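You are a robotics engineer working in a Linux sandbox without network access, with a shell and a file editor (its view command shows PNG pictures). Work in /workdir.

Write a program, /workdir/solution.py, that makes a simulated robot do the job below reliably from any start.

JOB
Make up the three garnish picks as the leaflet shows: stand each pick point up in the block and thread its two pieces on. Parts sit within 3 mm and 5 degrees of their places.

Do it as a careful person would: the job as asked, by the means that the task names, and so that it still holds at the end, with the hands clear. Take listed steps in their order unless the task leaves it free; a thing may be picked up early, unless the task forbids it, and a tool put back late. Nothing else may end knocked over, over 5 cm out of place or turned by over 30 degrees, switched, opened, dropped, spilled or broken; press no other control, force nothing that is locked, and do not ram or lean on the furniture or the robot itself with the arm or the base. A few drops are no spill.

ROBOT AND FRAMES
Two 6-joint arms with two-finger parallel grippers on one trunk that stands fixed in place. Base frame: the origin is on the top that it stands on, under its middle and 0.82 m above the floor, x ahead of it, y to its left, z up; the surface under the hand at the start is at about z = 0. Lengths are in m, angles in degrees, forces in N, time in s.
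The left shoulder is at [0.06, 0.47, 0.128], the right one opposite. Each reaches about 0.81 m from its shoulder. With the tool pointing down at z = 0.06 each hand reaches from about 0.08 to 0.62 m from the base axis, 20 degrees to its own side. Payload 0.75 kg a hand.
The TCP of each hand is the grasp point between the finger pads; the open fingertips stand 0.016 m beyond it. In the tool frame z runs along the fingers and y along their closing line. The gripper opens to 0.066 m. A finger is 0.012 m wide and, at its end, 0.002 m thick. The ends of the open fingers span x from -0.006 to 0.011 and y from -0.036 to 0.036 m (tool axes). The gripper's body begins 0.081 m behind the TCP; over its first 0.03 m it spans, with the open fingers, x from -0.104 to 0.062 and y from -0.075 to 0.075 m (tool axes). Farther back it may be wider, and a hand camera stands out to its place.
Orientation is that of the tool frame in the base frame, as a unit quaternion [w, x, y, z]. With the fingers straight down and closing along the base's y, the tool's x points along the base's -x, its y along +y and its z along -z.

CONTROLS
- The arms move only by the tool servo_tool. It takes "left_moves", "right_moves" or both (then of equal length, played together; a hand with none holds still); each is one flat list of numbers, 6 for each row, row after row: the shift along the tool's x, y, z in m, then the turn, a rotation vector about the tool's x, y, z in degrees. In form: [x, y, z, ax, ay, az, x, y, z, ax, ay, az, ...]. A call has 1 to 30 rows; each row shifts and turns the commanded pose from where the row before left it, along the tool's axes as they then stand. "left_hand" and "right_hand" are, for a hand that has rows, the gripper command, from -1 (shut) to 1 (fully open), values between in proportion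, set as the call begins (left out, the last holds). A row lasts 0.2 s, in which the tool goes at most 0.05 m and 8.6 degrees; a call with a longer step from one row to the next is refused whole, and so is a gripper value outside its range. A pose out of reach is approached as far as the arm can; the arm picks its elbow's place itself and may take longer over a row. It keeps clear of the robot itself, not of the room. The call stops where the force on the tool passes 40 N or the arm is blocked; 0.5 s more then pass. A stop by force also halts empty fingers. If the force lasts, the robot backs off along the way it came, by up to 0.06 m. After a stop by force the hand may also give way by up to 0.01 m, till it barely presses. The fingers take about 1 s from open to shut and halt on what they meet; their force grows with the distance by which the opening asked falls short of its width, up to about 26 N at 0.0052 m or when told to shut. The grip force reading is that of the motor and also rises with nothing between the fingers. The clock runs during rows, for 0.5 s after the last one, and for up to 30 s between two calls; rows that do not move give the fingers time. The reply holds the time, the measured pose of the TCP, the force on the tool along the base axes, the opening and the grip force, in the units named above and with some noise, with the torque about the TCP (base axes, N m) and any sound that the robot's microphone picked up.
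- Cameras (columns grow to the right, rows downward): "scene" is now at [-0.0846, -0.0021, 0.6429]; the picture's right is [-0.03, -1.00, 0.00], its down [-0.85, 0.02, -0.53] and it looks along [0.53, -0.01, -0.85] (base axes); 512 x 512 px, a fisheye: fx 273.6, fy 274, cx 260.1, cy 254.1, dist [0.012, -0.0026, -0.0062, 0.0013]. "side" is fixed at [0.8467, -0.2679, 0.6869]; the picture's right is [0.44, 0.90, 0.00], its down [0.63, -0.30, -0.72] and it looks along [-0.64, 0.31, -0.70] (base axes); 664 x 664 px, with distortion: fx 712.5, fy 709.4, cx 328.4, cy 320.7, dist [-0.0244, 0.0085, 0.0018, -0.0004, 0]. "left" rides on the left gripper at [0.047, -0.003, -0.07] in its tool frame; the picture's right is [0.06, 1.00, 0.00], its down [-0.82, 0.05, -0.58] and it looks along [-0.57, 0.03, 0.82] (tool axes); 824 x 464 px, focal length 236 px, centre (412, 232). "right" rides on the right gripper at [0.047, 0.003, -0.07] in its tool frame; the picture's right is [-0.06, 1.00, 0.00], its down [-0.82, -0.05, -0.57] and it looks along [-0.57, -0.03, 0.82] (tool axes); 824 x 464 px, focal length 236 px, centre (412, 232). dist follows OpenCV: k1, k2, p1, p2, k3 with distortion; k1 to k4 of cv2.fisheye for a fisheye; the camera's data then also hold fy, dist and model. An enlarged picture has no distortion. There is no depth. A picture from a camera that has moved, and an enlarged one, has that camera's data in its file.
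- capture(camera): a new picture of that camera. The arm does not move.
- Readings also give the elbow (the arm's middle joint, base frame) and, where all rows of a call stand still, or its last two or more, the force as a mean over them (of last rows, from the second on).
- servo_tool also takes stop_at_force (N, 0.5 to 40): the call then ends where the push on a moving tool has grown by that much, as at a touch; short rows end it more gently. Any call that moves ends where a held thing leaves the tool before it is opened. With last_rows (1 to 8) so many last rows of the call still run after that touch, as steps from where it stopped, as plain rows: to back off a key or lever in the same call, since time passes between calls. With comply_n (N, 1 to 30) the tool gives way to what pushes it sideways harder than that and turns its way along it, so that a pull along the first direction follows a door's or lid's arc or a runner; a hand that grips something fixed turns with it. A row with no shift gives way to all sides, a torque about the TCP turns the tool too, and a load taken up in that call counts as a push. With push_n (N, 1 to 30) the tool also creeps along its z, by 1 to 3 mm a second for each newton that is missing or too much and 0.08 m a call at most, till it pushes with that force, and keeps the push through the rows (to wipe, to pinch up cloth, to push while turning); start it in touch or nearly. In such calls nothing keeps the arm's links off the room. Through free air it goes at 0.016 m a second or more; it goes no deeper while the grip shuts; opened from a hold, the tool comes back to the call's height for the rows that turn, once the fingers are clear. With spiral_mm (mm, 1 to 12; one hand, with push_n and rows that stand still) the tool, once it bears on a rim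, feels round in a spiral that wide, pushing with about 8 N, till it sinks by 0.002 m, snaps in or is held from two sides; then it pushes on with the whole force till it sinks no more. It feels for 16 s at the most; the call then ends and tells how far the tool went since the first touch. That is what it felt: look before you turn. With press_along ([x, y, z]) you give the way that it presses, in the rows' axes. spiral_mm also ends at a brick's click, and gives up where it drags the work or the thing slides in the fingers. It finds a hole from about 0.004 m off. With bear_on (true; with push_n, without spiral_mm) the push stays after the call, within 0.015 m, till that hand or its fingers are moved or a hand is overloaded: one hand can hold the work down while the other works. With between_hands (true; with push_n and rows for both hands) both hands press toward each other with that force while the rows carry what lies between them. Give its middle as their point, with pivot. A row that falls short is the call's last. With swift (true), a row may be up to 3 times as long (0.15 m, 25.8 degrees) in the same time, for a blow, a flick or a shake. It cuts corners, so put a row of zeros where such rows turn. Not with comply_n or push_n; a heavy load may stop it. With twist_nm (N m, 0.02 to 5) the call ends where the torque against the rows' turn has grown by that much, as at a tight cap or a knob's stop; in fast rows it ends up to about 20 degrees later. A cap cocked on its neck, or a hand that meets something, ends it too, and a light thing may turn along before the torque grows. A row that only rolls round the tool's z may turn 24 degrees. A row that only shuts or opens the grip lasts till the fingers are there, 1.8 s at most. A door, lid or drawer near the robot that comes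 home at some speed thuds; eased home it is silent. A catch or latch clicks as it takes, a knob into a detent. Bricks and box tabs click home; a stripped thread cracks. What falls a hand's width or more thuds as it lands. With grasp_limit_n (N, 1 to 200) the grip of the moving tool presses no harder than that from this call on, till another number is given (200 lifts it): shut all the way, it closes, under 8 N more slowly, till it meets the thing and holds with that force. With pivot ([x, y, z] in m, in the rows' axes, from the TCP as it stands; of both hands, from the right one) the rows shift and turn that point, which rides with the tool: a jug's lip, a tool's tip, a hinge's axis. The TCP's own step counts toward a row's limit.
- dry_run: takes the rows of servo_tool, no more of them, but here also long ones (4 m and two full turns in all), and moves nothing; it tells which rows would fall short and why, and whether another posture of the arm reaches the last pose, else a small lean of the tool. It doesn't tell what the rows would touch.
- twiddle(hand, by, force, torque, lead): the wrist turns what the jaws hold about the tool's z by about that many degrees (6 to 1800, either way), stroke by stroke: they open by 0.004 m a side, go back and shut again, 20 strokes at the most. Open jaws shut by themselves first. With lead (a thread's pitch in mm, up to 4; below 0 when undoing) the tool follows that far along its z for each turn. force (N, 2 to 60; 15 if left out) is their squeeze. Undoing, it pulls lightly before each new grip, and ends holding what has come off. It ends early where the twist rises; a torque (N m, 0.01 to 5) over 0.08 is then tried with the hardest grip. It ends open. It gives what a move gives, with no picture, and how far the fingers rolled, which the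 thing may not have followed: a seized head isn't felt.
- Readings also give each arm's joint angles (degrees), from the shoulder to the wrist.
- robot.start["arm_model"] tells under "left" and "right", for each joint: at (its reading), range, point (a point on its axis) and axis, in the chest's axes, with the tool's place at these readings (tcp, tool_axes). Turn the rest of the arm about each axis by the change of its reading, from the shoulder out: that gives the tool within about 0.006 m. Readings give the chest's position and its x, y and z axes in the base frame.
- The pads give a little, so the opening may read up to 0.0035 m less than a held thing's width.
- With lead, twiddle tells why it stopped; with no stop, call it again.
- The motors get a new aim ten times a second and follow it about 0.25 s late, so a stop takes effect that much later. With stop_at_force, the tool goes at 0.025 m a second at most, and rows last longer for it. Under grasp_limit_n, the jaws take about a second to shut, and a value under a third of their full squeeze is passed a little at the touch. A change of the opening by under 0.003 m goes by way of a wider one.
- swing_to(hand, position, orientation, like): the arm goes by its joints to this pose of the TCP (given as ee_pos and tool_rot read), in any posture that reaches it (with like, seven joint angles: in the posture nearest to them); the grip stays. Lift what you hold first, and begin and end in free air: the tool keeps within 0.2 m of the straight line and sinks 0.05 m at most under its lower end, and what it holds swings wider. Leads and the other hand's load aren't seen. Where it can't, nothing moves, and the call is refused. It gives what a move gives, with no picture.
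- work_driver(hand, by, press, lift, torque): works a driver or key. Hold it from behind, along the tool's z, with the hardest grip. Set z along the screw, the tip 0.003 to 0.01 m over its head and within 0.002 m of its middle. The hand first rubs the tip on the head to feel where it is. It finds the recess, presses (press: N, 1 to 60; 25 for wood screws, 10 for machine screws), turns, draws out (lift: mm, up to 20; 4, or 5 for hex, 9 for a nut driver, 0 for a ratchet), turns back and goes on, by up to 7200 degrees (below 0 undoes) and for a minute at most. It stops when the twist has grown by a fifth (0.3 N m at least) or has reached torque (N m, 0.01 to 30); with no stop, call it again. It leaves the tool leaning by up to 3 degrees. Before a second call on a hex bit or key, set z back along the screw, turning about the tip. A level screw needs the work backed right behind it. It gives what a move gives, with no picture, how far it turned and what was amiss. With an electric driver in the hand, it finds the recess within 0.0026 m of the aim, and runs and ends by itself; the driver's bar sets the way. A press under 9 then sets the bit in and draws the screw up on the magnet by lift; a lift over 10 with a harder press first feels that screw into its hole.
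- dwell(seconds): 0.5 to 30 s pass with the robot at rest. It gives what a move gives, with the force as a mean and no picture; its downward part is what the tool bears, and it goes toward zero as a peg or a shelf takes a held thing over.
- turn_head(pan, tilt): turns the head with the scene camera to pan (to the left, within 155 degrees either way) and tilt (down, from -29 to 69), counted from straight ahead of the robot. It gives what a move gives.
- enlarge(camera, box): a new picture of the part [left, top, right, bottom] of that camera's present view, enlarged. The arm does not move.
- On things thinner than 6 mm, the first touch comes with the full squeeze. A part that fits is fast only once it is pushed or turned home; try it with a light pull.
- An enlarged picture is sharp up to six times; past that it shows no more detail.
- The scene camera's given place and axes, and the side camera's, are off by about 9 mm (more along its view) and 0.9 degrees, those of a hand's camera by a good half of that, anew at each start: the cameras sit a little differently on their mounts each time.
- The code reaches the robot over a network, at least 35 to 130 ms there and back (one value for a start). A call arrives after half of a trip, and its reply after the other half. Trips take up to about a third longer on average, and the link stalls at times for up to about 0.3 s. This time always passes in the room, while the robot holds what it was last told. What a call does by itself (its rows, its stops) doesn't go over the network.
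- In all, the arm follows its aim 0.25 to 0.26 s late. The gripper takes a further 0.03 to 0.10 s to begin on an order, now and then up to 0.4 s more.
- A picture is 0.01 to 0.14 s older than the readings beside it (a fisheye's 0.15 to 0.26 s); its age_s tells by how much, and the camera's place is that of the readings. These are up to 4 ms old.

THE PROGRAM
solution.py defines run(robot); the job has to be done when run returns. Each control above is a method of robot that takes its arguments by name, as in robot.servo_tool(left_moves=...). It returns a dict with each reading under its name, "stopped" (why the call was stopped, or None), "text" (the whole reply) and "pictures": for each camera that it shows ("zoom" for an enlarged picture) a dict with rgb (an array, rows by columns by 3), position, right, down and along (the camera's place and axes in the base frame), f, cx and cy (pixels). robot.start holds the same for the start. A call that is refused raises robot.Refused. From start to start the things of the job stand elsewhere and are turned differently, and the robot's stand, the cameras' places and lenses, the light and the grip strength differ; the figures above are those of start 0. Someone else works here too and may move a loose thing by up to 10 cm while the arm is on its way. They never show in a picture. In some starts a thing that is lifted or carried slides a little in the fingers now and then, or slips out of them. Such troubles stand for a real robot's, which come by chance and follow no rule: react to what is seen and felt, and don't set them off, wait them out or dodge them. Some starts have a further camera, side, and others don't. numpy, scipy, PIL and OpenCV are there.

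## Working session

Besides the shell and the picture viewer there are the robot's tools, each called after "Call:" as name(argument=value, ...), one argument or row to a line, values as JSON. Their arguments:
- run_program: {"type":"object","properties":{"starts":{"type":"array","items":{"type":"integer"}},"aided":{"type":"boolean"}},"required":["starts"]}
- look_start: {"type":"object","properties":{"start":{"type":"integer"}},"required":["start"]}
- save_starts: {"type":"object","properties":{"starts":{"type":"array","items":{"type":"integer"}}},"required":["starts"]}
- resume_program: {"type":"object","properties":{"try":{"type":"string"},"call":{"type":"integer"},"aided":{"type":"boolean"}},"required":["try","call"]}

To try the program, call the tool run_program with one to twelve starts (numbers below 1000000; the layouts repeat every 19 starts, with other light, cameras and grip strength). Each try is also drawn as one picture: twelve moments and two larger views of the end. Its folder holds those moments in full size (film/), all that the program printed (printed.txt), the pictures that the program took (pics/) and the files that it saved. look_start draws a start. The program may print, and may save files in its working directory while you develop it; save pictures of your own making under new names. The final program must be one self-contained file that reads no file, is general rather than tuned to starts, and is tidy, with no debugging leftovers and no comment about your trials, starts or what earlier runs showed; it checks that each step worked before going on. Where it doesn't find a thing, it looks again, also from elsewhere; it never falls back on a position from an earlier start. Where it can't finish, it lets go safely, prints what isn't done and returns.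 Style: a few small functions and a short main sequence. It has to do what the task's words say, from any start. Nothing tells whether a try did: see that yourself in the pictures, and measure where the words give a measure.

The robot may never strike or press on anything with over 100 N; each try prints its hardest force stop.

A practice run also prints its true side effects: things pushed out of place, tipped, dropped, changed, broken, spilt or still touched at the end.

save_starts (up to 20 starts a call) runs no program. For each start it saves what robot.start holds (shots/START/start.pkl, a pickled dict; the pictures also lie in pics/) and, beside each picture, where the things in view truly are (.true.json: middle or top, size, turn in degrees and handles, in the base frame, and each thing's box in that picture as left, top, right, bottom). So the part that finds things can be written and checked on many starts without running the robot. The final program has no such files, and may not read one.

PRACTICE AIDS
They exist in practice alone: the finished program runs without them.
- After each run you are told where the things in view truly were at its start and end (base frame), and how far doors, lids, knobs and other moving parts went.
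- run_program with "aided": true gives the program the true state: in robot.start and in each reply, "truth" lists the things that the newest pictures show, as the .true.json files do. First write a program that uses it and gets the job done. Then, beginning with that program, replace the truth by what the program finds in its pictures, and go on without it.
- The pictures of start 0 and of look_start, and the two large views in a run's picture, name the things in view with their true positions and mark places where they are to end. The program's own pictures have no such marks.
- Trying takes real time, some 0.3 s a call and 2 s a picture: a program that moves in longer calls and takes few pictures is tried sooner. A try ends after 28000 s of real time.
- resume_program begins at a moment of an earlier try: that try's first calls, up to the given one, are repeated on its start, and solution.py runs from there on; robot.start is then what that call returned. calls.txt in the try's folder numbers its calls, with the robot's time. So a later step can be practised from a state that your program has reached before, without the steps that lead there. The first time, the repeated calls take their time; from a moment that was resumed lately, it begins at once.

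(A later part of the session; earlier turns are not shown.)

```bash
cd /workdir; ls runs runs/002_start4 runs/002_start4/pics runs/002_start4/film; cut -c1-700 runs/002_start4/printed.txt | head -70; cat runs/002_start4/calls.txt | cut -c1-200
```

```text
runs:
002_start4

runs/002_start4:
calls.txt
film
film.png
pics
printed.txt
solution.py

runs/002_start4/film:
00_0s.png
01_0s.png
02_0s.png
03_0s.png
04_0s.png
05_0s.png
06_3s.png
07_3s.png
08_3s.png
09_3s.png
10_3s.png
11_3s.png

runs/002_start4/pics:
000_left.json
000_left.png
000_right.json
000_right.png
000_scene.json
000_scene.png
000_side.json
000_side.png
002_zoom.json
002_zoom.png
003_zoom.json
003_zoom.png
004_zoom.json
004_zoom.png
005_zoom.json
005_zoom.png
006_zoom.json
006_zoom.png
007_zoom.json
007_zoom.png
008_zoom.json
008_zoom.png
009_zoom.json
009_zoom.png
010_zoom.json
010_zoom.png
011_right.json
011_right.png
['Refused', 'start']
0.7741801738739014 clock: 1.0
left_ee_pos: [0.396, 0.4691, 0.272]
left_tool_rot: [-0.011, 0.001, 1.0, 0.001]
left_wrist_force: [-0.1, -0.6, 0.0]
left_ft_torque: [-0.02, 0.03, -0.03]
left_grip_width: 0.066
left_finger_force: 0.1
left_joint angles: [0.3, -3.2, 0.0, 85.4, -0.1, 99.0, 0.1]
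left_elbow: [0.1022, 0.4709, 0.4279]
right_ee_pos: [0.3416, -0.4224, 0.2779]
right_tool_rot: [-0.01, 0.0, 1.0, -0.003]
right_wrist_force: [2.3, 0.5, 1.7]
right_ft_torque: [-0.02, 0.04, -0.04]
right_grip_width: 0.0658
right_finger_force: 0.0
right_joint angles: [9.7, -12.6, 0.0, 94.2, -0.1, 99.6, 9.6]
right_elbow: [0.0517, -0.4697, 0.4325]
right joints allow a turn about the tool's z of: [160.0, -180.0]
chest position: [-0.0001, 0.0, 0.1281]
chest axes: [[1.0, 0.0, 0.0], [0.0, 1.0, 0.0], [0.0, 0.0, 1.0]]
head pan, tilt: [-16.9, 68.8] [] ['stopped', 'text', 'clock', 'left_ee_pos', 'left_tool_rot', 'left_wrist_force', 'left_ft_torque', 'left_grip_width', 'left_finger_force', 'left_joint angles', 'left_elbow', 'right_ee_pos', 'right_tool_rot', 'right_wrist_force', 'right_ft_torque', 'right_grip_width', 'right_finger_force', 'right_joint angles', 'right_elbow', "right joints allow a turn about the tool's z of", 'chest position', 'chest axes', 'head pan, tilt', 'truth', 'pictures']
1.6256580352783203 2.17 times; it has an f, cx and cy of its own {'position': array([-0.102 , -0.0176,  0.6302]), 'right': array([-0.2903, -0.9569,  0.    ]), 'down': array([-0.8919,  0.2705, -0.3624]), 'along': array([ 0.3468, -0.1052, -0.932 ]), 'f': 593.6, 'cx': 442.5, 'cy': 701.7, 'age_s': 0.202, 'rgb': (512, 512, 3)}
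1.1588573455810547 4.19 times; it has an f, cx and cy of its own {'position': array([-0.102 , -0.0176,  0.6302]), 'right': array([-0.2903, -0.9569,  0.    ]), 'down': array([-0.8919,  0.2706, -0.3624]), 'along': array([ 0.3468, -0.1052, -0.932 ]), 'f': 1145.6, 'cx': 769.4, 'cy': 1158.3, 'age_s': 0.195, 'rgb': (512, 512, 3)}
1.227066993713379 4.68 times; it has an f, cx and cy of its own {'position': array([-0.102 , -0.0176,  0.6302]), 'right': array([-0.2903, -0.9569,  0.    ]), 'down': array([-0.8919,  0.2706, -0.3624]), 'along': array([ 0.3468, -0.1052, -0.932 ]), 'f': 1281.6, 'cx': 393.8, 'cy': 1306.2, 'age_s': 0.222, 'rgb': (512, 512, 3)}
1.1184234619140625 4.90 times; it has an f, cx and cy of its own {'position': array([-0.102 , -0.0176,  0.6302]), 'right': array([-0.2903, -0.9569,  0.    ]), 'down': array([-0.8919,  0.2706, -0.3624]), 'along': array([ 0.3468, -0.1052, -0.932 ]), 'f': 1340.5, 'cx': 743.9, 'cy': 955.1, 'age_s': 0.191, 'rgb': (512, 512, 3)}
1.1155555248260498 4.39 times; it has an f, cx and cy of its own {'position': array([-0.102 , -0.0176,  0.6302]), 'right': array([-0.2903, -0.9569,  0.    ]), 'down': array([-0.8919,  0.2706, -0.3624]), 'along': array([ 0.3468, -0.1052, -0.932 ]), 'f': 1201.7, 'cx': 412.6, 'cy': 918.0, 'age_s': 0.218, 'rgb': (512, 512, 3)}
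1.2779192924499512 5.87 times; it has an f, cx and cy of its own {'position': array([-0.102 , -0.0176,  0.6302]), 'right': array([-0.2903, -0.9569,  0.    ]), 'down': array([-0.8919,  0.2706, -0.3624]), 'along': array([ 0.3468, -0.1052, -0.932 ]), 'f': 1605.9, 'cx': 629.9, 'cy': 500.7, 'age_s': 0.211, 'rgb': (512, 512, 3)}
1.3186182975769043 5.08 times; it has an f, cx and cy of its own {'position': array([-0.102 , -0.0176,  0.6302]), 'right': array([-0.2903, -0.9569,  0.    ]), 'down': array([-0.8919,  0.2706, -0.3624]), 'along': array([ 0.3468, -0.1052, -0.932 ]), 'f': 1390.7, 'cx': 12.3, 'cy': 428.0, 'age_s': 0.204, 'rgb': (512, 512, 3)}
1.2721984386444092 6.98 times; it has an f, cx and cy of its own {'position': array([-0.102 , -0.0176,  0.6302]), 'right': array([-0.2903, -0.9569,  0.    ]), 'down': array([-0.8919,  0.2706, -0.3624]), 'along': array([ 0.3468, -0.1052, -0.932 ]), 'f': 1910.0, 'cx': 256.2, 'cy': 904.2, 'age_s': 0.221, 'rgb': (512, 512, 3)}
1.204864263534546 6.98 times; it has an f, cx and cy of its own {'position': array([-0.102 , -0.0176,  0.6302]), 'right': array([-0.2903, -0.9569,  0.    ]), 'down': array([-0.8919,  0.2706, -0.3624]), 'along': array([ 0.3468, -0.1052, -0.932 ]), 'f': 1910.0, 'cx': -456.5, 'cy': 683.5, 'age_s': 0.214, 'rgb': (512, 512, 3)}
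0.9850249290466309 taken ['stopped', 'text', 'taken', 'truth', 'pictures']
clock: 2.8
left_ee_pos: [0.396, 0.469, 0.272]
left_tool_rot: [-0.011, 0.001, 1.0, 0.001]
left_wrist_force: [-0.1, 0.4, 0.2]
left_ft_torque: [-0.01, 0.03, -0.01]
left_grip_width: 0.066
left_finger_force: 0.0
left_joint angles: [0.3, -3.2, 0.0, 85.4, -0.1, 99.0, 0.1]
left_elbow: [0.1022, 0.4709, 0.4279]
right_ee_pos: [0.3408, -0.4225, 0.2777]
right_tool_rot: [-0.011, -0.001, 1.0, -0.003]
right_wrist_force: [0.5, -0.1, 1.4]
right_ft_torque: [-0.01, -0.01, -0.03]
right_grip_width: 0.0658
right_finger_force: 0.1
right_joint angles: [9.7, -12.7, 0.0, 94.3, -0.1, 99.6, 9.5]
right_elbow: [0.0495, -0.4732, 0.4342]
chest position: [-0.0001, 0.0, 0.1281]
chest axes: [[1.0, 0.0, 0.0], [0.0, 1.0, 0.0], [0.0, 0.0, 1.0]]
head pan, tilt: [-0.1, 55.1] []
{'stopped': None, 'text': 'right hand would fall short: row 2 (row 2: joint 5 at its end (1 is at the shoulder); short by 0.001 m and 16.0 degrees; no clear posture reaches the last pose from here; it does with the tool turned by [0.0, -21.0, -21.0] degrees about the base axes)', 'right hand would fall short': 'row 2 (row 2: joint 5 at its end (1 is at the shoulder); short by 0.001 m and 16.0 degrees; no clear posture reaches the last pose from here; it does with the tool turned by [0.0, -21.0, -21.0] degrees about the base axes)', 'truth': [{'name': 'pick block', 'centre': [0.175, -0.209, 0.025], 'size': [0.22, 0.08, 0.036], 'yaw': 178.0, 'tilt': 4, 'foot_top_z': [0.0, 0.05]}, {'name': 'bam
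{'stopped': None, 'text': 'right hand would fall short: row 2 (row 2: joint 6 at its end (1 is at the shoulder); short by 0.001 m and 13.0 degrees; no clear posture reaches the last pose from here; it does with the tool turned by [0.0, 11.0, -11.0] degrees about the base axes)', 'right hand would fall short': 'row 2 (row 2: joint 6 at its end (1 is at the shoulder); short by 0.001 m and 13.0 degrees; no clear posture reaches the last pose from here; it does with the tool turned by [0.0, 11.0, -11.0] degrees about the base axes)', 'truth': [{'name': 'pick block', 'centre': [0.175, -0.209, 0.025], 'size': [0.22, 0.08, 0.036], 'yaw': 178.0, 'tilt': 4, 'foot_top_z': [0.0, 0.05]}, {'name': 'bambo
1 1.0 s servo_tool
2 1.0 s enlarge
3 1.1 s enlarge
4 1.1 s enlarge
5 1.2 s enlarge
6 1.3 s enlarge
7 1.3 s enlarge
8 1.4 s enlarge
9 1.4 s enlarge
10 1.5 s enlarge
11 1.6 s capture
12 2.8 s turn_head
13 2.9 s dry_run
14 2.9 s dry_run
```

```bash
cd /workdir; cat > mont.py <<'E'
import sys
from PIL import Image, ImageDraw
def mont(out, files, cols, scale=1.0):
    ims=[Image.open(f).convert('RGB') for f in files]
    ims=[i.resize((int(i.width*scale),int(i.height*scale)),Image.LANCZOS) for i in ims]
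    w=max(i.width for i in ims);h=max(i.height for i in ims)
    rows=(len(ims)+cols-1)//cols
    W=Image.new('RGB',(w*cols,h*rows))
    for k,i in enumerate(ims):
        ImageDraw.Draw(i).text((3,3),files[k].split('/')[-1],fill=(255,0,255))
        W.paste(i,((k%cols)*w,(k//cols)*h))
    W.save(out)
if __name__=='__main__':
    mont(sys.argv[1],sys.argv[4:],int(sys.argv[2]),float(sys.argv[3]))
E
python3 mont.py v/a.png 3 1 runs/002_start4/pics/*zoom.png
```

```text
(no output)
```

View /workdir/v/a.png

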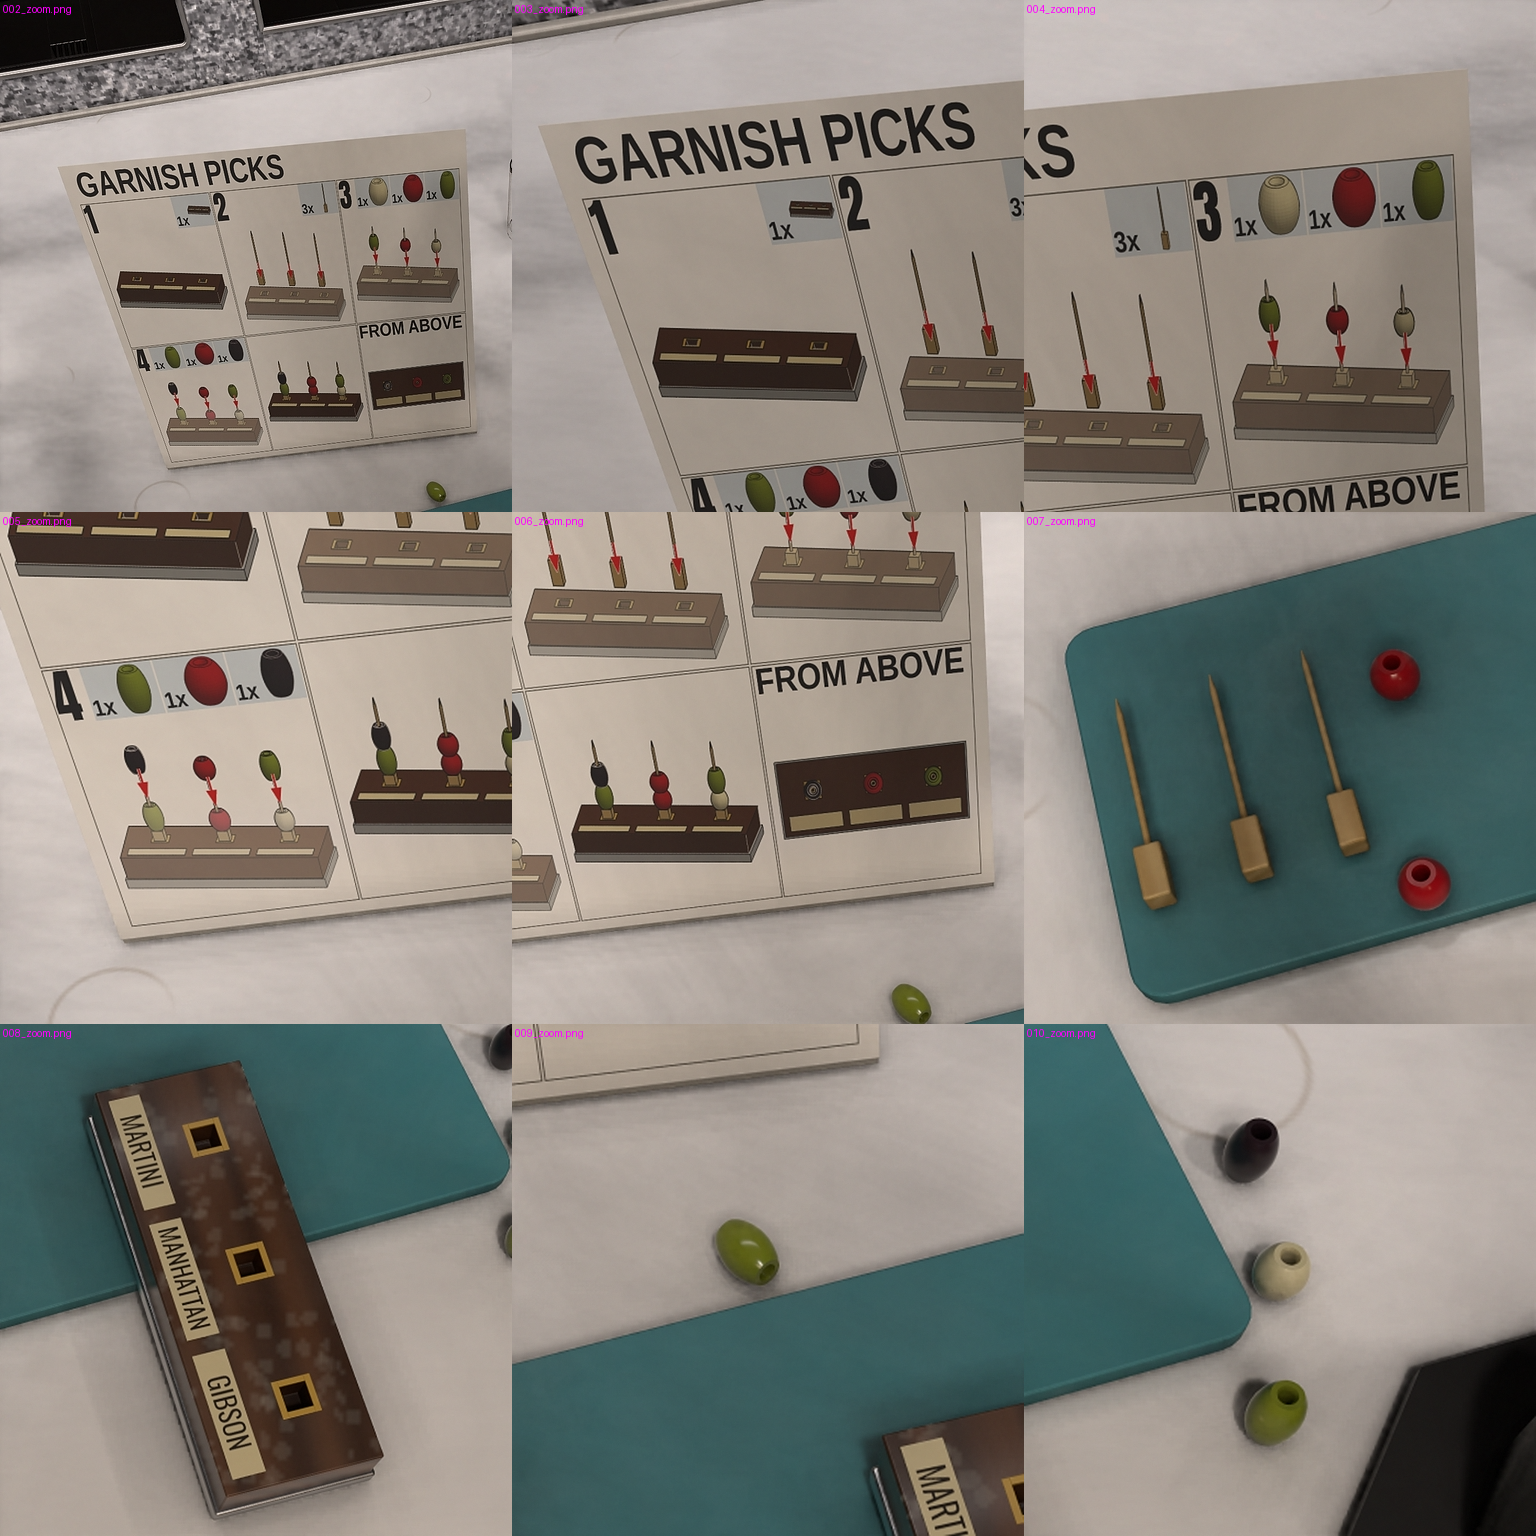

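```bash
cd /workdir; cat > solution.py <<'E'
import numpy as np, time, os, pickle
from scipy.spatial.transform import Rotation as Rot
np.set_printoptions(precision=2,suppress=True,linewidth=200)
def pose(r,h):
    q=r[h+'_tool_rot']; return np.array(r[h+'_ee_pos']), Rot.from_quat([q[1],q[2],q[3],q[0]]).as_matrix()
def run(robot):
    print(os.getcwd(), os.listdir('.')[:10], os.cpu_count())
    p0,R0=pose(robot.start,'right')
    cp=p0.copy(); cR=R0.copy()
    def mv(rows,**k):
        nonlocal cp,cR
        for row in rows:
            cp=cp+cR@np.array(row[:3]); cR=cR@Rot.from_rotvec(row[3:],degrees=True).as_matrix()
        t=time.time()
        r=robot.servo_tool(right_moves=[float(x) for row in rows for x in row],**k)
        p,R=pose(r,'right')
        print('%.1f t%.1f'%(time.time()-t,r['clock']),'cmd',(cp-p0)*1e3,'meas',(p-p0)*1e3,'err',(p-cp)*1e3,'rot',Rot.from_matrix(R@cR.T).as_rotvec(degrees=True),'F',r['right_wrist_force'],r['right_joint angles'],r['stopped'])
    Z=[0]*6
    for i in range(3): mv([Z])
    mv([[0,0,0.03,0,0,0]]*5)
    for i in range(3): mv([Z])
    for ax in range(3):
        print('axis',ax)
        for s in [1]*6+[-1]*8:
            row=[0]*6; row[ax]=s*0.001
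            mv([row])
    print('big')
    for ax in range(3):
        for s in [1,-1]:
            row=[0]*6; row[ax]=s*0.02
            mv([row]); mv([Z]*3)
    for g in (1,0,-0.6,-1):
        r=robot.servo_tool(right_moves=Z*5,right_hand=g); print(g,r['right_grip_width'],r['right_finger_force'],r['clock'])
        robot.capture(camera='right')
        r=robot.enlarge(camera='right',box=[312,110,512,310])
        print(r['text'],{k:(v.shape if k=='rgb' else v) for k,v in r['pictures']['zoom'].items()})
    robot.capture(camera='side')
    robot.capture(camera='scene')
E
```

```text
(no output)
```

Call:
run_program(
  starts=[4],
)

```text
start 4: the program ran to its end; ended at 57 s after 75 calls; force stops 0; side effects: none; picture: runs/003_start4/film.png
truly, at the start (base frame, m): pick block middle [0.175, -0.209, 0.025], turned 178.0 degrees; bamboo pick middle [0.287, 0.016, 0.016], turned -90.0 degrees; green olive middle [0.409, -0.163, 0.009], turned -69.0 degrees; black olive middle [0.269, -0.407, 0.012], turned -117.0 degrees; bamboo pick middle [0.287, 0.058, 0.016], turned -90.0 degrees; pitted cherry middle [0.208, -0.008, 0.02], turned -106.0 degrees; pitted cherry middle [0.311, -0.021, 0.02], turned -59.0 degrees; bamboo pick middle [0.287, 0.1, 0.016], turned -90.0 degrees; pearl onion middle [0.216, -0.396, 0.01], turned 166.0 degrees; green olive middle [0.159, -0.366, 0.013], turned -163.0 degrees; shot glass middle [0.235, 0.48, 0.03], turned -90.0 degrees; shot glass middle [0.235, 0.56, 0.03], turned -90.0 degrees; tumbler middle [0.245, -0.64, 0.046], turned -90.0 degrees; teal garnish board middle [0.29, -0.13, 0.005], turned -90.0 degrees
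truly, at the end (base frame, m): pick block middle [0.175, -0.209, 0.025], turned 178.0 degrees; bamboo pick middle [0.287, 0.016, 0.016], turned -90.0 degrees; green olive middle [0.409, -0.163, 0.009], turned -69.0 degrees; black olive middle [0.269, -0.407, 0.012], turned -117.0 degrees; bamboo pick middle [0.287, 0.058, 0.016], turned -90.0 degrees; pitted cherry middle [0.208, -0.008, 0.02], turned -106.0 degrees; pitted cherry middle [0.311, -0.021, 0.02], turned -59.0 degrees; bamboo pick middle [0.287, 0.1, 0.016], turned -90.0 degrees; pearl onion middle [0.216, -0.396, 0.01], turned 166.0 degrees; green olive middle [0.159, -0.366, 0.013], turned -163.0 degrees; tumbler middle [0.245, -0.64, 0.046], turned -90.0 degrees; teal garnish board middle [0.29, -0.13, 0.005], turned -90.0 degrees; shot glass middle [0.235, 0.48, 0.03], turned -90.0 degrees; shot glass middle [0.235, 0.56, 0.03], turned -90.0 degrees; top tool unit drawer middle [0.18, -0.172, -0.128], slid to 0.0 (shut 0.0, open 0.475); coaster middle [0.26, -0.76, 0.003], turned -90.0 degrees
truly, parts that move: top tool unit drawer slides from 0 (shut) to 475 (open) mm: 0 at the start, 0 to 0 on the way, 0 at the end
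.0, 118.1, 0.0, 71.3, 19.6] None
1.6 t43.3 cmd [  -0.7    16.82 -148.15] meas [  -2.3   14.5 -147.8] err [-1.6  -2.32  0.35] rot [-0.    0.11 -0.12] F [-1.5, -1.4, -1.1] [19.9, -8.1, 0.0, 118.0, 0.0, 71.3, 19.8] None
0.5 t44.0 cmd [  -0.66   -3.18 -147.99] meas [   1.    -1.3 -148.3] err [ 1.66  1.88 -0.31] rot [-0.    0.11 -0.12] F [2.0, 0.4, 0.7] [16.8, -8.4, 0.0, 118.4, 0.0, 71.3, 16.7] None
0.7 t45.2 cmd [  -0.66   -3.18 -147.99] meas [   0.7   -1.5 -148.4] err [ 1.36  1.68 -0.41] rot [-0.    0.11 -0.12] F [1.8, 1.0, 0.4] [16.7, -8.4, 0.0, 118.5, 0.0, 71.3, 16.6] None
0.6 t45.9 cmd [  -1.02   -3.34 -167.99] meas [   0.9   -1.6 -163.5] err [1.92 1.74 4.49] rot [ 0.34 -0.69 -0.11] F [0.3, 0.3, 1.0] [16.7, -7.9, 0.0, 120.9, 0.0, 67.4, 16.6] None
0.8 t47.1 cmd [  -1.02   -3.34 -167.99] meas [   0.8   -1.2 -163.9] err [1.82 2.14 4.09] rot [ 0.34 -0.69 -0.11] F [0.0, -1.0, 2.1] [16.7, -7.8, 0.0, 121.0, 0.0, 67.3, 16.6] None
0.5 t47.9 cmd [  -0.66   -3.18 -147.99] meas [  -3.3   -2.5 -153.6] err [-2.64  0.68 -5.61] rot [-0.12  0.8  -0.12] F [0.2, 0.0, -2.3] [16.7, -8.4, 0.0, 119.5, 0.0, 71.0, 16.6] None
1.7 t49.0 cmd [  -0.66   -3.18 -147.99] meas [  -2.9   -2.6 -152.6] err [-2.24  0.58 -4.61] rot [-0.12  0.8  -0.12] F [-0.2, 0.9, -1.2] [16.7, -8.4, 0.0, 119.2, 0.0, 71.2, 16.6] None
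1 0.0658 0.1 50.6
2.32 times; it has an f, cx and cy of its own {'position': array([ 0.29, -0.38,  0.2 ]), 'right': array([ 0.06,  1.  , -0.01]), 'down': array([ 0.83, -0.04,  0.55]), 'along': array([ 0.55, -0.04, -0.84]), 'f': 548.2, 'cx': 412.0, 'cy': 283.0, 'age_s': 0.038, 'rgb': (464, 824, 3)}
0 0.033 0.1 52.7
2.32 times; it has an f, cx and cy of its own {'position': array([ 0.29, -0.38,  0.2 ]), 'right': array([ 0.06,  1.  , -0.01]), 'down': array([ 0.83, -0.04,  0.55]), 'along': array([ 0.55, -0.04, -0.84]), 'f': 548.2, 'cx': 412.0, 'cy': 283.0, 'age_s': 0.034, 'rgb': (464, 824, 3)}
-0.6 0.013 0.1 54.6
2.32 times; it has an f, cx and cy of its own {'position': array([ 0.29, -0.38,  0.2 ]), 'right': array([ 0.06,  1.  , -0.01]), 'down': array([ 0.83, -0.04,  0.55]), 'along': array([ 0.55, -0.04, -0.83]), 'f': 548.2, 'cx': 412.0, 'cy': 283.0, 'age_s': 0.031, 'rgb': (464, 824, 3)}
-1 0.0002 26.1 56.4
2.32 times; it has an f, cx and cy of its own {'position': array([ 0.29, -0.38,  0.2 ]), 'right': array([ 0.06,  1.  , -0.01]), 'down': array([ 0.83, -0.04,  0.55]), 'along': array([ 0.55, -0.04, -0.83]), 'f': 548.2, 'cx': 412.0, 'cy': 283.0, 'age_s': 0.048, 'rgb': (464, 824, 3)}
```

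```bash
cd /workdir; head -64 runs/003_start4/printed.txt | sed 's/  */ /g; s/meas.*err/err/; s/None//; s/F \[[^]]*\]//' | awk 'NR<=22 || NR>=37' | cut -d' ' -f3-; head -1 runs/003_start4/printed.txt; ls runs/003_start4/pics | grep png | tr '\n' ' '; cd runs/003_start4/pics; python3 ../../../mont.py ../../../v/a.png 2 1 06*png 07[0-3]*png
```

```text
'solution.py', 'printed.txt', 'pics'] 2
cmd [0. 0. 0.] err [ 0.2 0. -0.1] rot [0. 0. 0.]  [17.1, -11.4, 0.0, 92.7, -0.1, 99.8, 17.0] 
cmd [0. 0. 0.] err [ 0.2 0. -0.1] rot [0. 0. 0.]  [17.1, -11.4, 0.0, 92.7, -0.1, 99.8, 17.0] 
cmd [0. 0. 0.] err [ 0.1 0. -0.1] rot [0. 0. 0.]  [17.1, -11.4, 0.0, 92.7, -0.1, 99.8, 17.0] 
cmd [ -2.7 -1.2 -149.97] err [0.2 0. 4.47] rot [ 0.23 -0.8 0. ]  [17.0, -9.8, 0.0, 119.3, -0.1, 70.9, 16.9] 
cmd [ -2.7 -1.2 -149.97] err [ 0.2 -0.2 3.77] rot [ 0.23 -0.8 0. ]  [16.9, -9.8, 0.0, 119.4, -0.1, 70.8, 16.8] 
cmd [ -2.7 -1.2 -149.97] err [ 0.1 -0.3 3.67] rot [ 0.23 -0.8 0. ]  [16.9, -9.8, 0.0, 119.4, -0.1, 70.8, 16.8] 
cmd [ -2.7 -1.2 -149.97] err [-0. -0.3 3.47] rot [ 0.23 -0.8 0. ]  [16.9, -9.8, 0.0, 119.4, -0.1, 70.8, 16.8] 

cmd [ -3.7 -1.2 -149.95] err [ 0.9 -0.5 3.05] rot [ 0.23 -0.8 0. ]  [16.9, -9.8, 0.0, 119.5, -0.1, 70.7, 16.8] 
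cmd [ -4.7 -1.21 -149.93] err [ 1.8 -0.59 2.93] rot [ 0.23 -0.57 0. ]  [16.9, -9.8, 0.0, 119.5, -0.1, 70.7, 16.8] 
cmd [ -5.7 -1.21 -149.92] err [ 1.8 -0.79 2.12] rot [ 0.11 -0.57 -0.11]  [17.0, -9.8, 0.0, 119.7, -0.1, 70.7, 16.9] 
cmd [ -6.7 -1.21 -149.9 ] err [ 2. -0.49 1.4 ] rot [ 0.11 -0.34 -0.11]  [17.0, -9.8, 0.0, 119.8, -0.1, 70.7, 17.0] 
cmd [ -7.7 -1.21 -149.88] err [ 1.8 -0.69 0.08] rot [ 0.11 -0.11 -0.12]  [17.1, -9.8, 0.0, 120.1, -0.1, 70.7, 17.0] 
cmd [ -8.7 -1.21 -149.86] err [ 1.8 -0.09 -0.64] rot [ 0.11 -0. -0.12]  [17.3, -9.8, 0.0, 120.3, -0.1, 70.6, 17.2] 
cmd [ -7.7 -1.21 -149.88] err [ 0.4 -0.19 -0.82] rot [ 0.11 -0. -0.12]  [17.3, -9.8, 0.0, 120.3, -0.1, 70.7, 17.2] 
cmd [ -6.7 -1.21 -149.9 ] err [-0.6 -0.19 -0.8 ] rot [ 0.11 -0. -0.12]  [17.3, -9.8, 0.0, 120.3, -0.1, 70.6, 17.2] 
cmd [ -5.7 -1.21 -149.92] err [-1.6 -0.19 -0.78] rot [ 0.11 -0. -0.12]  [17.3, -9.8, 0.0, 120.3, -0.1, 70.6, 17.2] 
cmd [ -4.7 -1.21 -149.93] err [-2.5 -0.19 -0.77] rot [ 0.11 -0. -0.12]  [17.3, -9.8, 0.0, 120.3, -0.1, 70.6, 17.2] 
cmd [ -3.7 -1.2 -149.95] err [-3.4 -0.1 -1.25] rot [-0. 0.11 -0.12]  [17.3, -9.7, 0.0, 120.3, -0.1, 70.6, 17.2] 
cmd [ -2.7 -1.2 -149.97] err [-3.4 0.3 -1.23] rot [-0. 0.11 -0.12]  [17.3, -9.5, 0.0, 120.1, -0.1, 70.6, 17.2] 
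cmd [ -1.7 -1.2 -149.99] err [-3.1 0.4 -1.31] rot [-0. 0.11 -0.12]  [17.3, -9.3, 0.0, 119.9, -0.1, 70.6, 17.2] 
cmd [ -0.7 -2.2 -150. ] err [-0.8 2. -0.1] rot [ 0.11 0. -0. ]  [17.2, -8.7, 0.0, 119.1, -0.1, 70.8, 17.1] 
cmd [ -0.69 -3.2 -149.99] err [-0.61 1.9 -0.11] rot [ 0.11 0. -0. ]  [17.0, -8.7, 0.0, 119.1, -0.1, 70.8, 16.9] 

cmd [ -0.71 -3.21 -150.99] err [-0.59 1.81 0.89] rot [ 0.11 0. -0. ]  [17.0, -8.7, 0.0, 119.1, -0.1, 70.8, 16.9] 
cmd [ -0.73 -3.21 -151.99] err [0.63 2.41 1.79] rot [ 0.11 -0.34 0. ]  [16.9, -8.7, 0.0, 119.1, -0.1, 70.4, 16.9] 
cmd [ -0.75 -3.22 -152.99] err [0.65 2.52 2.69] rot [ 0.12 -0.34 0.11]  [16.9, -8.7, 0.0, 119.2, -0.1, 70.4, 16.8] 
cmd [ -0.77 -3.23 -153.99] err [1.57 2.13 3.39] rot [ 0.23 -0.57 0.11]  [16.8, -8.7, 0.0, 119.2, -0.1, 70.0, 16.6] 
cmd [ -0.78 -3.24 -154.99] err [0.68 1.84 2.59] rot [ 0.12 -0.46 0.12]  [16.8, -8.7, 0.0, 119.6, -0.1, 69.9, 16.6] 
cmd [ -0.8 -3.25 -155.99] err [1.4 1.95 3.29] rot [ 0.23 -0.57 0. ]  [16.8, -8.7, 0.0, 119.6, -0.1, 69.6, 16.6] 
cmd [ -0.78 -3.24 -154.99] err [1.38 1.84 2.19] rot [ 0.23 -0.57 0.11]  [16.8, -8.7, 0.0, 119.6, -0.1, 69.6, 16.6] 
cmd [ -0.77 -3.23 -153.99] err [0.67 1.43 1.09] rot [ 0.23 -0.46 0.11]  [16.7, -8.7, 0.0, 119.6, -0.1, 69.8, 16.5] 
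cmd [ -0.75 -3.22 -152.99] err [-0.25 0.72 -0.21] rot [ 0.11 -0.11 -0. ]  [16.7, -8.7, 0.0, 119.6, -0.1, 70.1, 16.5] 
cmd [ -0.73 -3.21 -151.99] err [-0.97 0.61 -0.81] rot [-0. 0.11 -0. ]  [16.7, -8.7, 0.0, 119.6, -0.1, 70.3, 16.5] 
cmd [ -0.71 -3.21 -150.99] err [-1.69 0.31 -1.91] rot [-0. 0.23 -0. ]  [16.7, -8.7, 0.0, 119.6, -0.1, 70.5, 16.5] 
cmd [ -0.69 -3.2 -149.99] err [-2.41 0.2 -2.81] rot [-0. 0.46 -0. ]  [16.7, -8.7, 0.0, 119.6, 0.0, 70.8, 16.5] 
cmd [ -0.68 -3.19 -148.99] err [-2.62 0.09 -3.31] rot [-0. 0.57 -0. ]  [16.7, -8.7, 0.0, 119.5, 0.0, 71.0, 16.5] 
cmd [ -0.66 -3.18 -147.99] err [-2.74 0.28 -3.81] rot [-0.12 0.69 -0. ]  [16.7, -8.7, 0.0, 119.4, 0.0, 71.1, 16.5] 
big
cmd [ -20.66 -3.22 -147.63] err [ 3.26 -0.98 -0.67] rot [0. 0. 0.]  [17.3, -11.9, 0.0, 122.0, -0.1, 71.1, 17.1] 
cmd [ -20.66 -3.22 -147.63] err [ 2.56 -0.88 -0.77] rot [-0. 0.11 -0. ]  [17.3, -12.0, 0.0, 122.1, -0.1, 71.1, 17.2] 
cmd [ -0.66 -3.18 -147.99] err [-3.04 0.08 -1.21] rot [-0. 0.11 -0. ]  [16.7, -9.3, 0.0, 119.5, 0.0, 71.1, 16.6] 
cmd [ -0.66 -3.18 -147.99] err [-2.54 0.08 -1.11] rot [-0. 0.11 -0. ]  [16.7, -9.2, 0.0, 119.4, 0.0, 71.1, 16.5] 
cmd [ -0.7 16.82 -148.15] err [-1.9 -2.62 0.15] rot [0. 0.12 0.11]  [19.8, -8.2, 0.0, 118.1, 0.0, 71.3, 19.6] 
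cmd [ -0.7 16.82 -148.15] err [-1.6 -2.32 0.35] rot [-0. 0.11 -0.12]  [19.9, -8.1, 0.0, 118.0, 0.0, 71.3, 19.8] 
cmd [ -0.66 -3.18 -147.99] err [ 1.66 1.88 -0.31] rot [-0. 0.11 -0.12]  [16.8, -8.4, 0.0, 118.4, 0.0, 71.3, 16.7] 
cmd [ -0.66 -3.18 -147.99] err [ 1.36 1.68 -0.41] rot [-0. 0.11 -0.12]  [16.7, -8.4, 0.0, 118.5, 0.0, 71.3, 16.6] 
cmd [ -1.02 -3.34 -167.99] err [1.92 1.74 4.49] rot [ 0.34 -0.69 -0.11]  [16.7, -7.9, 0.0, 120.9, 0.0, 67.4, 16.6] 
cmd [ -1.02 -3.34 -167.99] err [1.82 2.14 4.09] rot [ 0.34 -0.69 -0.11]  [16.7, -7.8, 0.0, 121.0, 0.0, 67.3, 16.6] 
/workdir/runs/003_start4 ['.link', 'solution.py', 'printed.txt', 'pics'] 2
000_left.png 000_right.png 000_scene.png 000_side.png 072_right.png 073_zoom.png 075_right.png 076_zoom.png 079_right.png 080_zoom.png 082_right.png 083_zoom.png 084_side.png 085_scene.png Traceback (most recent call last):
  File "/workdir/runs/003_start4/pics/../../../mont.py", line 14, in <module>
    mont(sys.argv[1],sys.argv[4:],int(sys.argv[2]),float(sys.argv[3]))
    ~~~~^^^^^^^^^^^^^^^^^^^^^^^^^^^^^^^^^^^^^^^^^^^^^^^^^^^^^^^^^^^^^^
  File "/workdir/runs/003_start4/pics/../../../mont.py", line 4, in mont
    ims=[Image.open(f).convert('RGB') for f in files]
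         ~~~~~~~~~~^^^
    fp = builtins.open(filename, "rb")
FileNotFoundError: [Errno 2] No such file or directory: '06*png'
```

View /workdir/v/a.png

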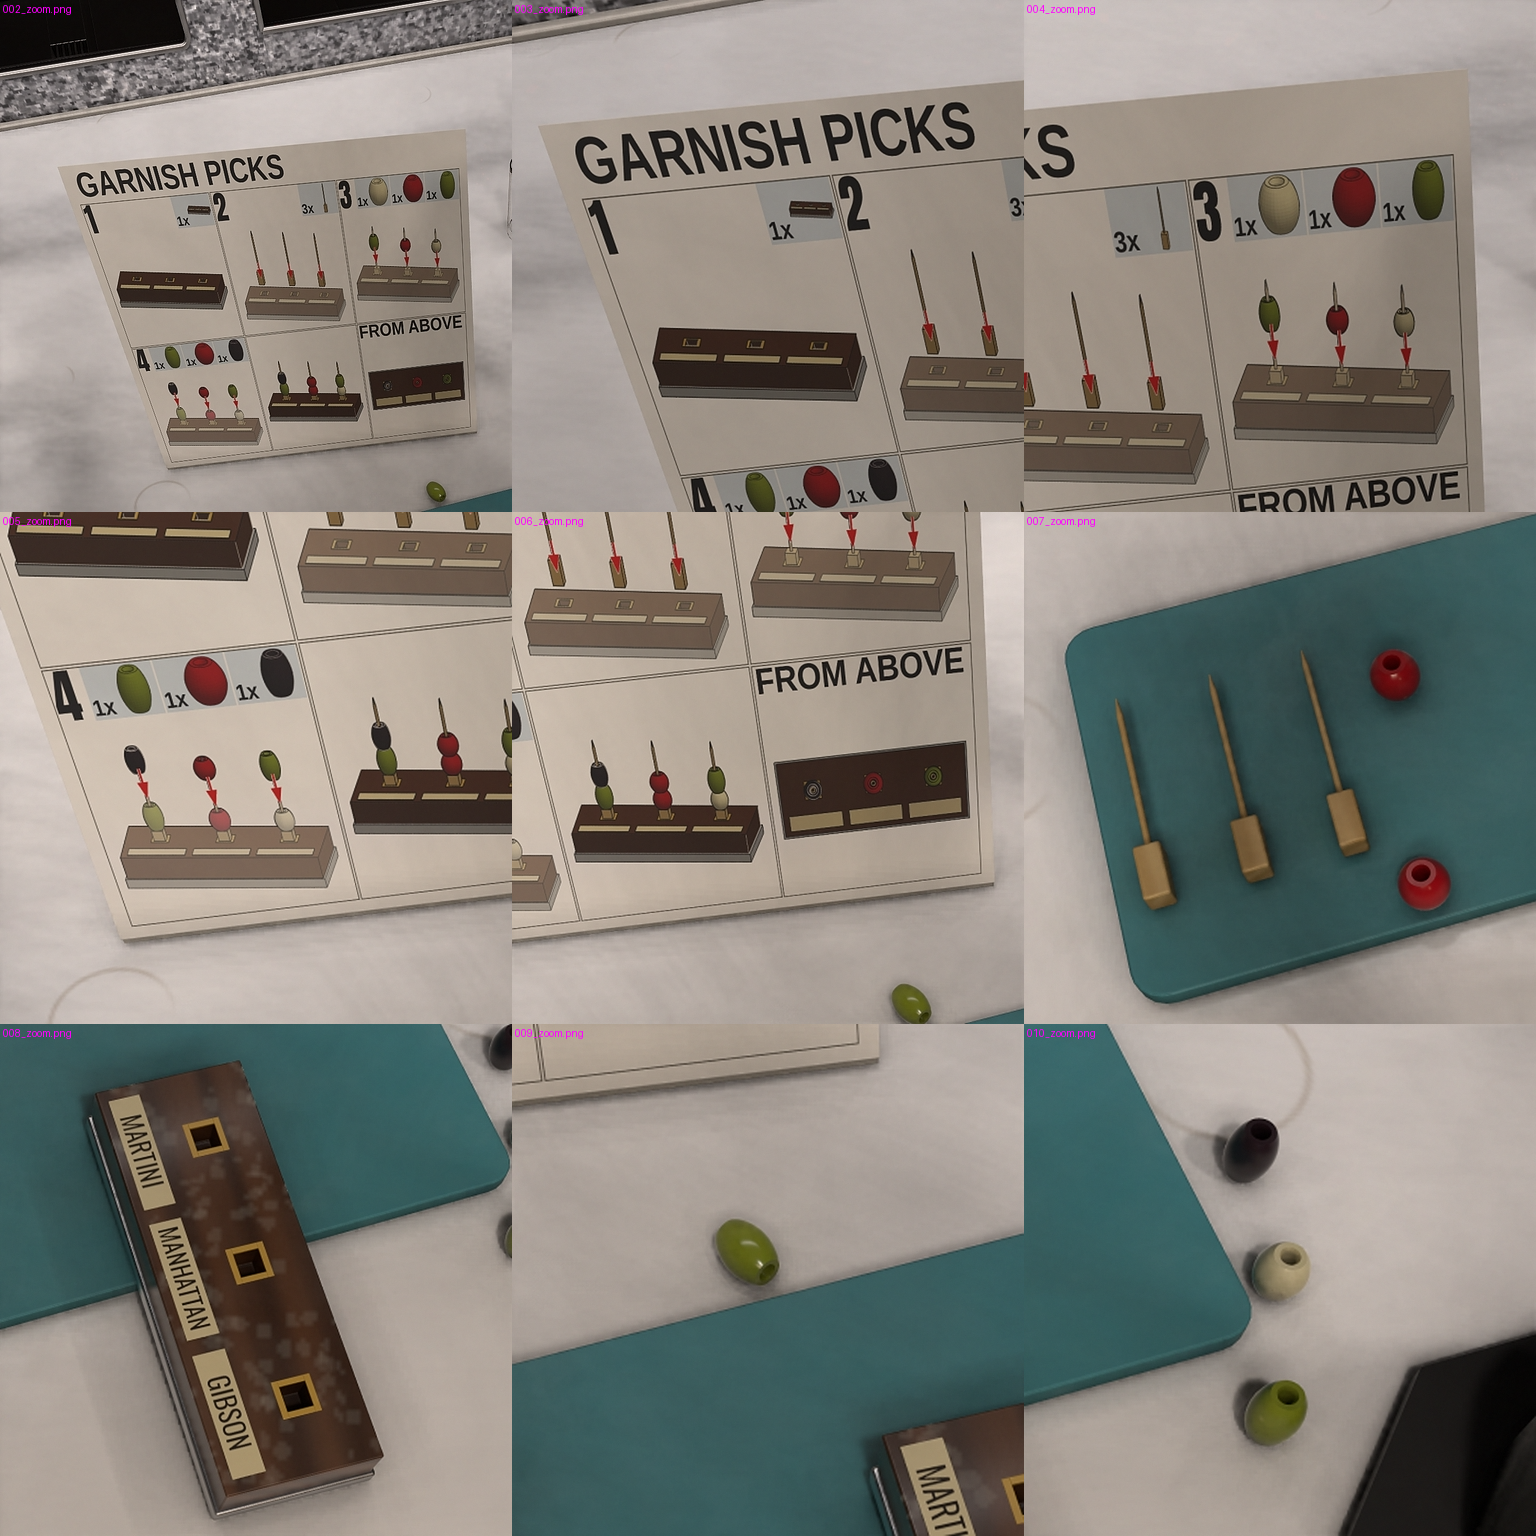

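```bash
cd /workdir; rm v/a.png; P=runs/003_start4/pics; python3 mont.py v/a.png 2 0.9 $P/072* $P/073* $P/079* $P/080* $P/082* $P/083*
```

```text
Traceback (most recent call last):
  File "/workdir/mont.py", line 14, in <module>
    mont(sys.argv[1],sys.argv[4:],int(sys.argv[2]),float(sys.argv[3]))
    ~~~~^^^^^^^^^^^^^^^^^^^^^^^^^^^^^^^^^^^^^^^^^^^^^^^^^^^^^^^^^^^^^^
  File "/workdir/mont.py", line 4, in mont
    ims=[Image.open(f).convert('RGB') for f in files]
         ~~~~~~~~~~^^^
PIL.UnidentifiedImageError: cannot identify image file 'runs/003_start4/pics/072_right.json'
```

View /workdir/v/a.png

```text
The path /workdir/v/a.png does not exist. Please provide a valid path.
```

View /workdir/runs/003_start4/film.png

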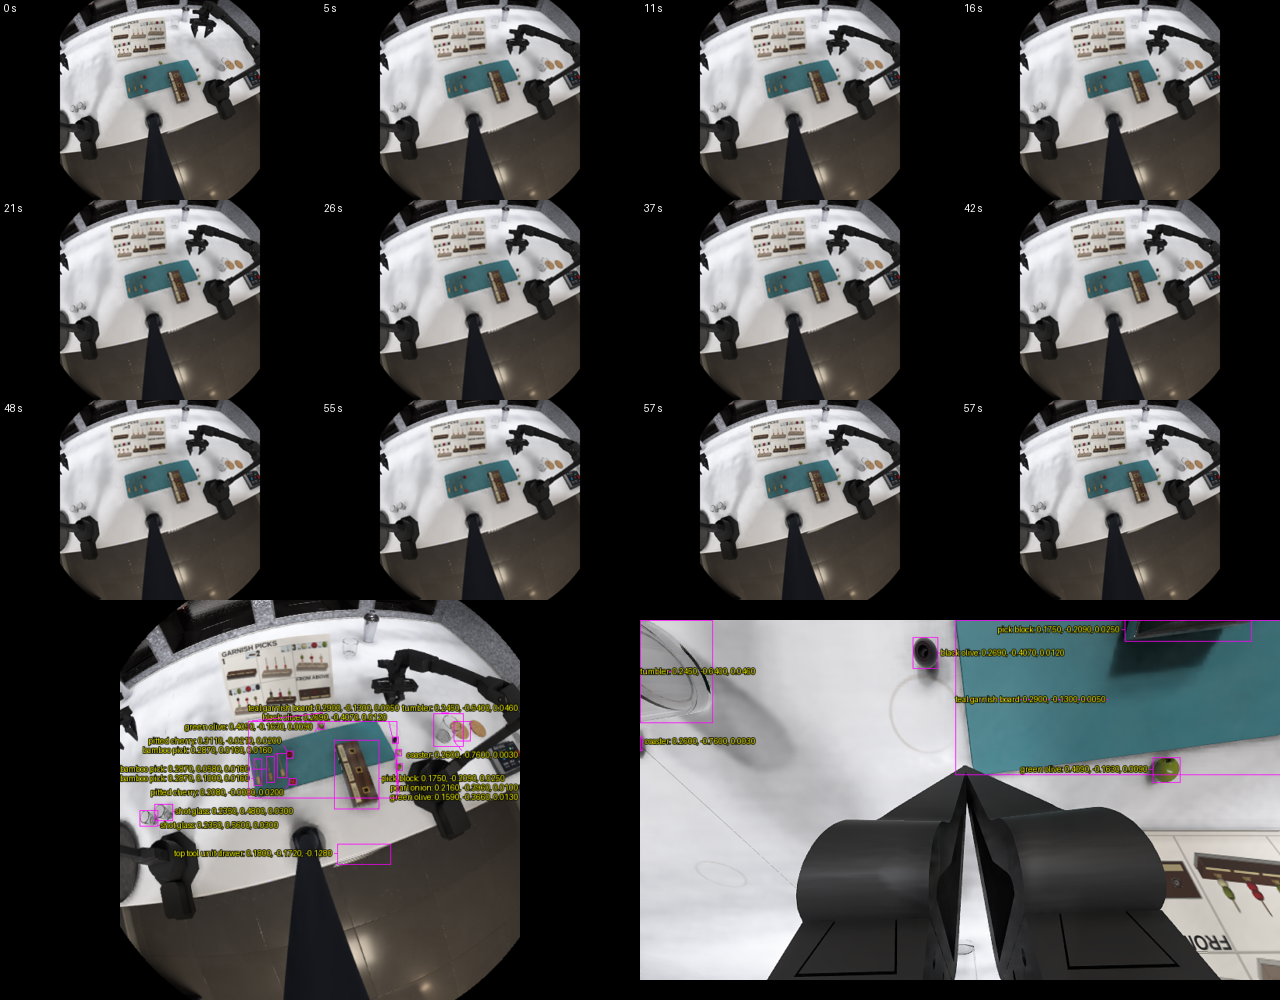

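```bash
cd /workdir; sed -i 's/    ims=\[Image.open/    files=[f for f in files if f.endswith("png") or f.endswith("jpg")]\n    ims=[Image.open/' mont.py; P=runs/003_start4/pics; python3 mont.py v/a.png 2 0.85 $P/072* $P/073* $P/079* $P/080* $P/076* $P/083*
```

```text
(no output)
```

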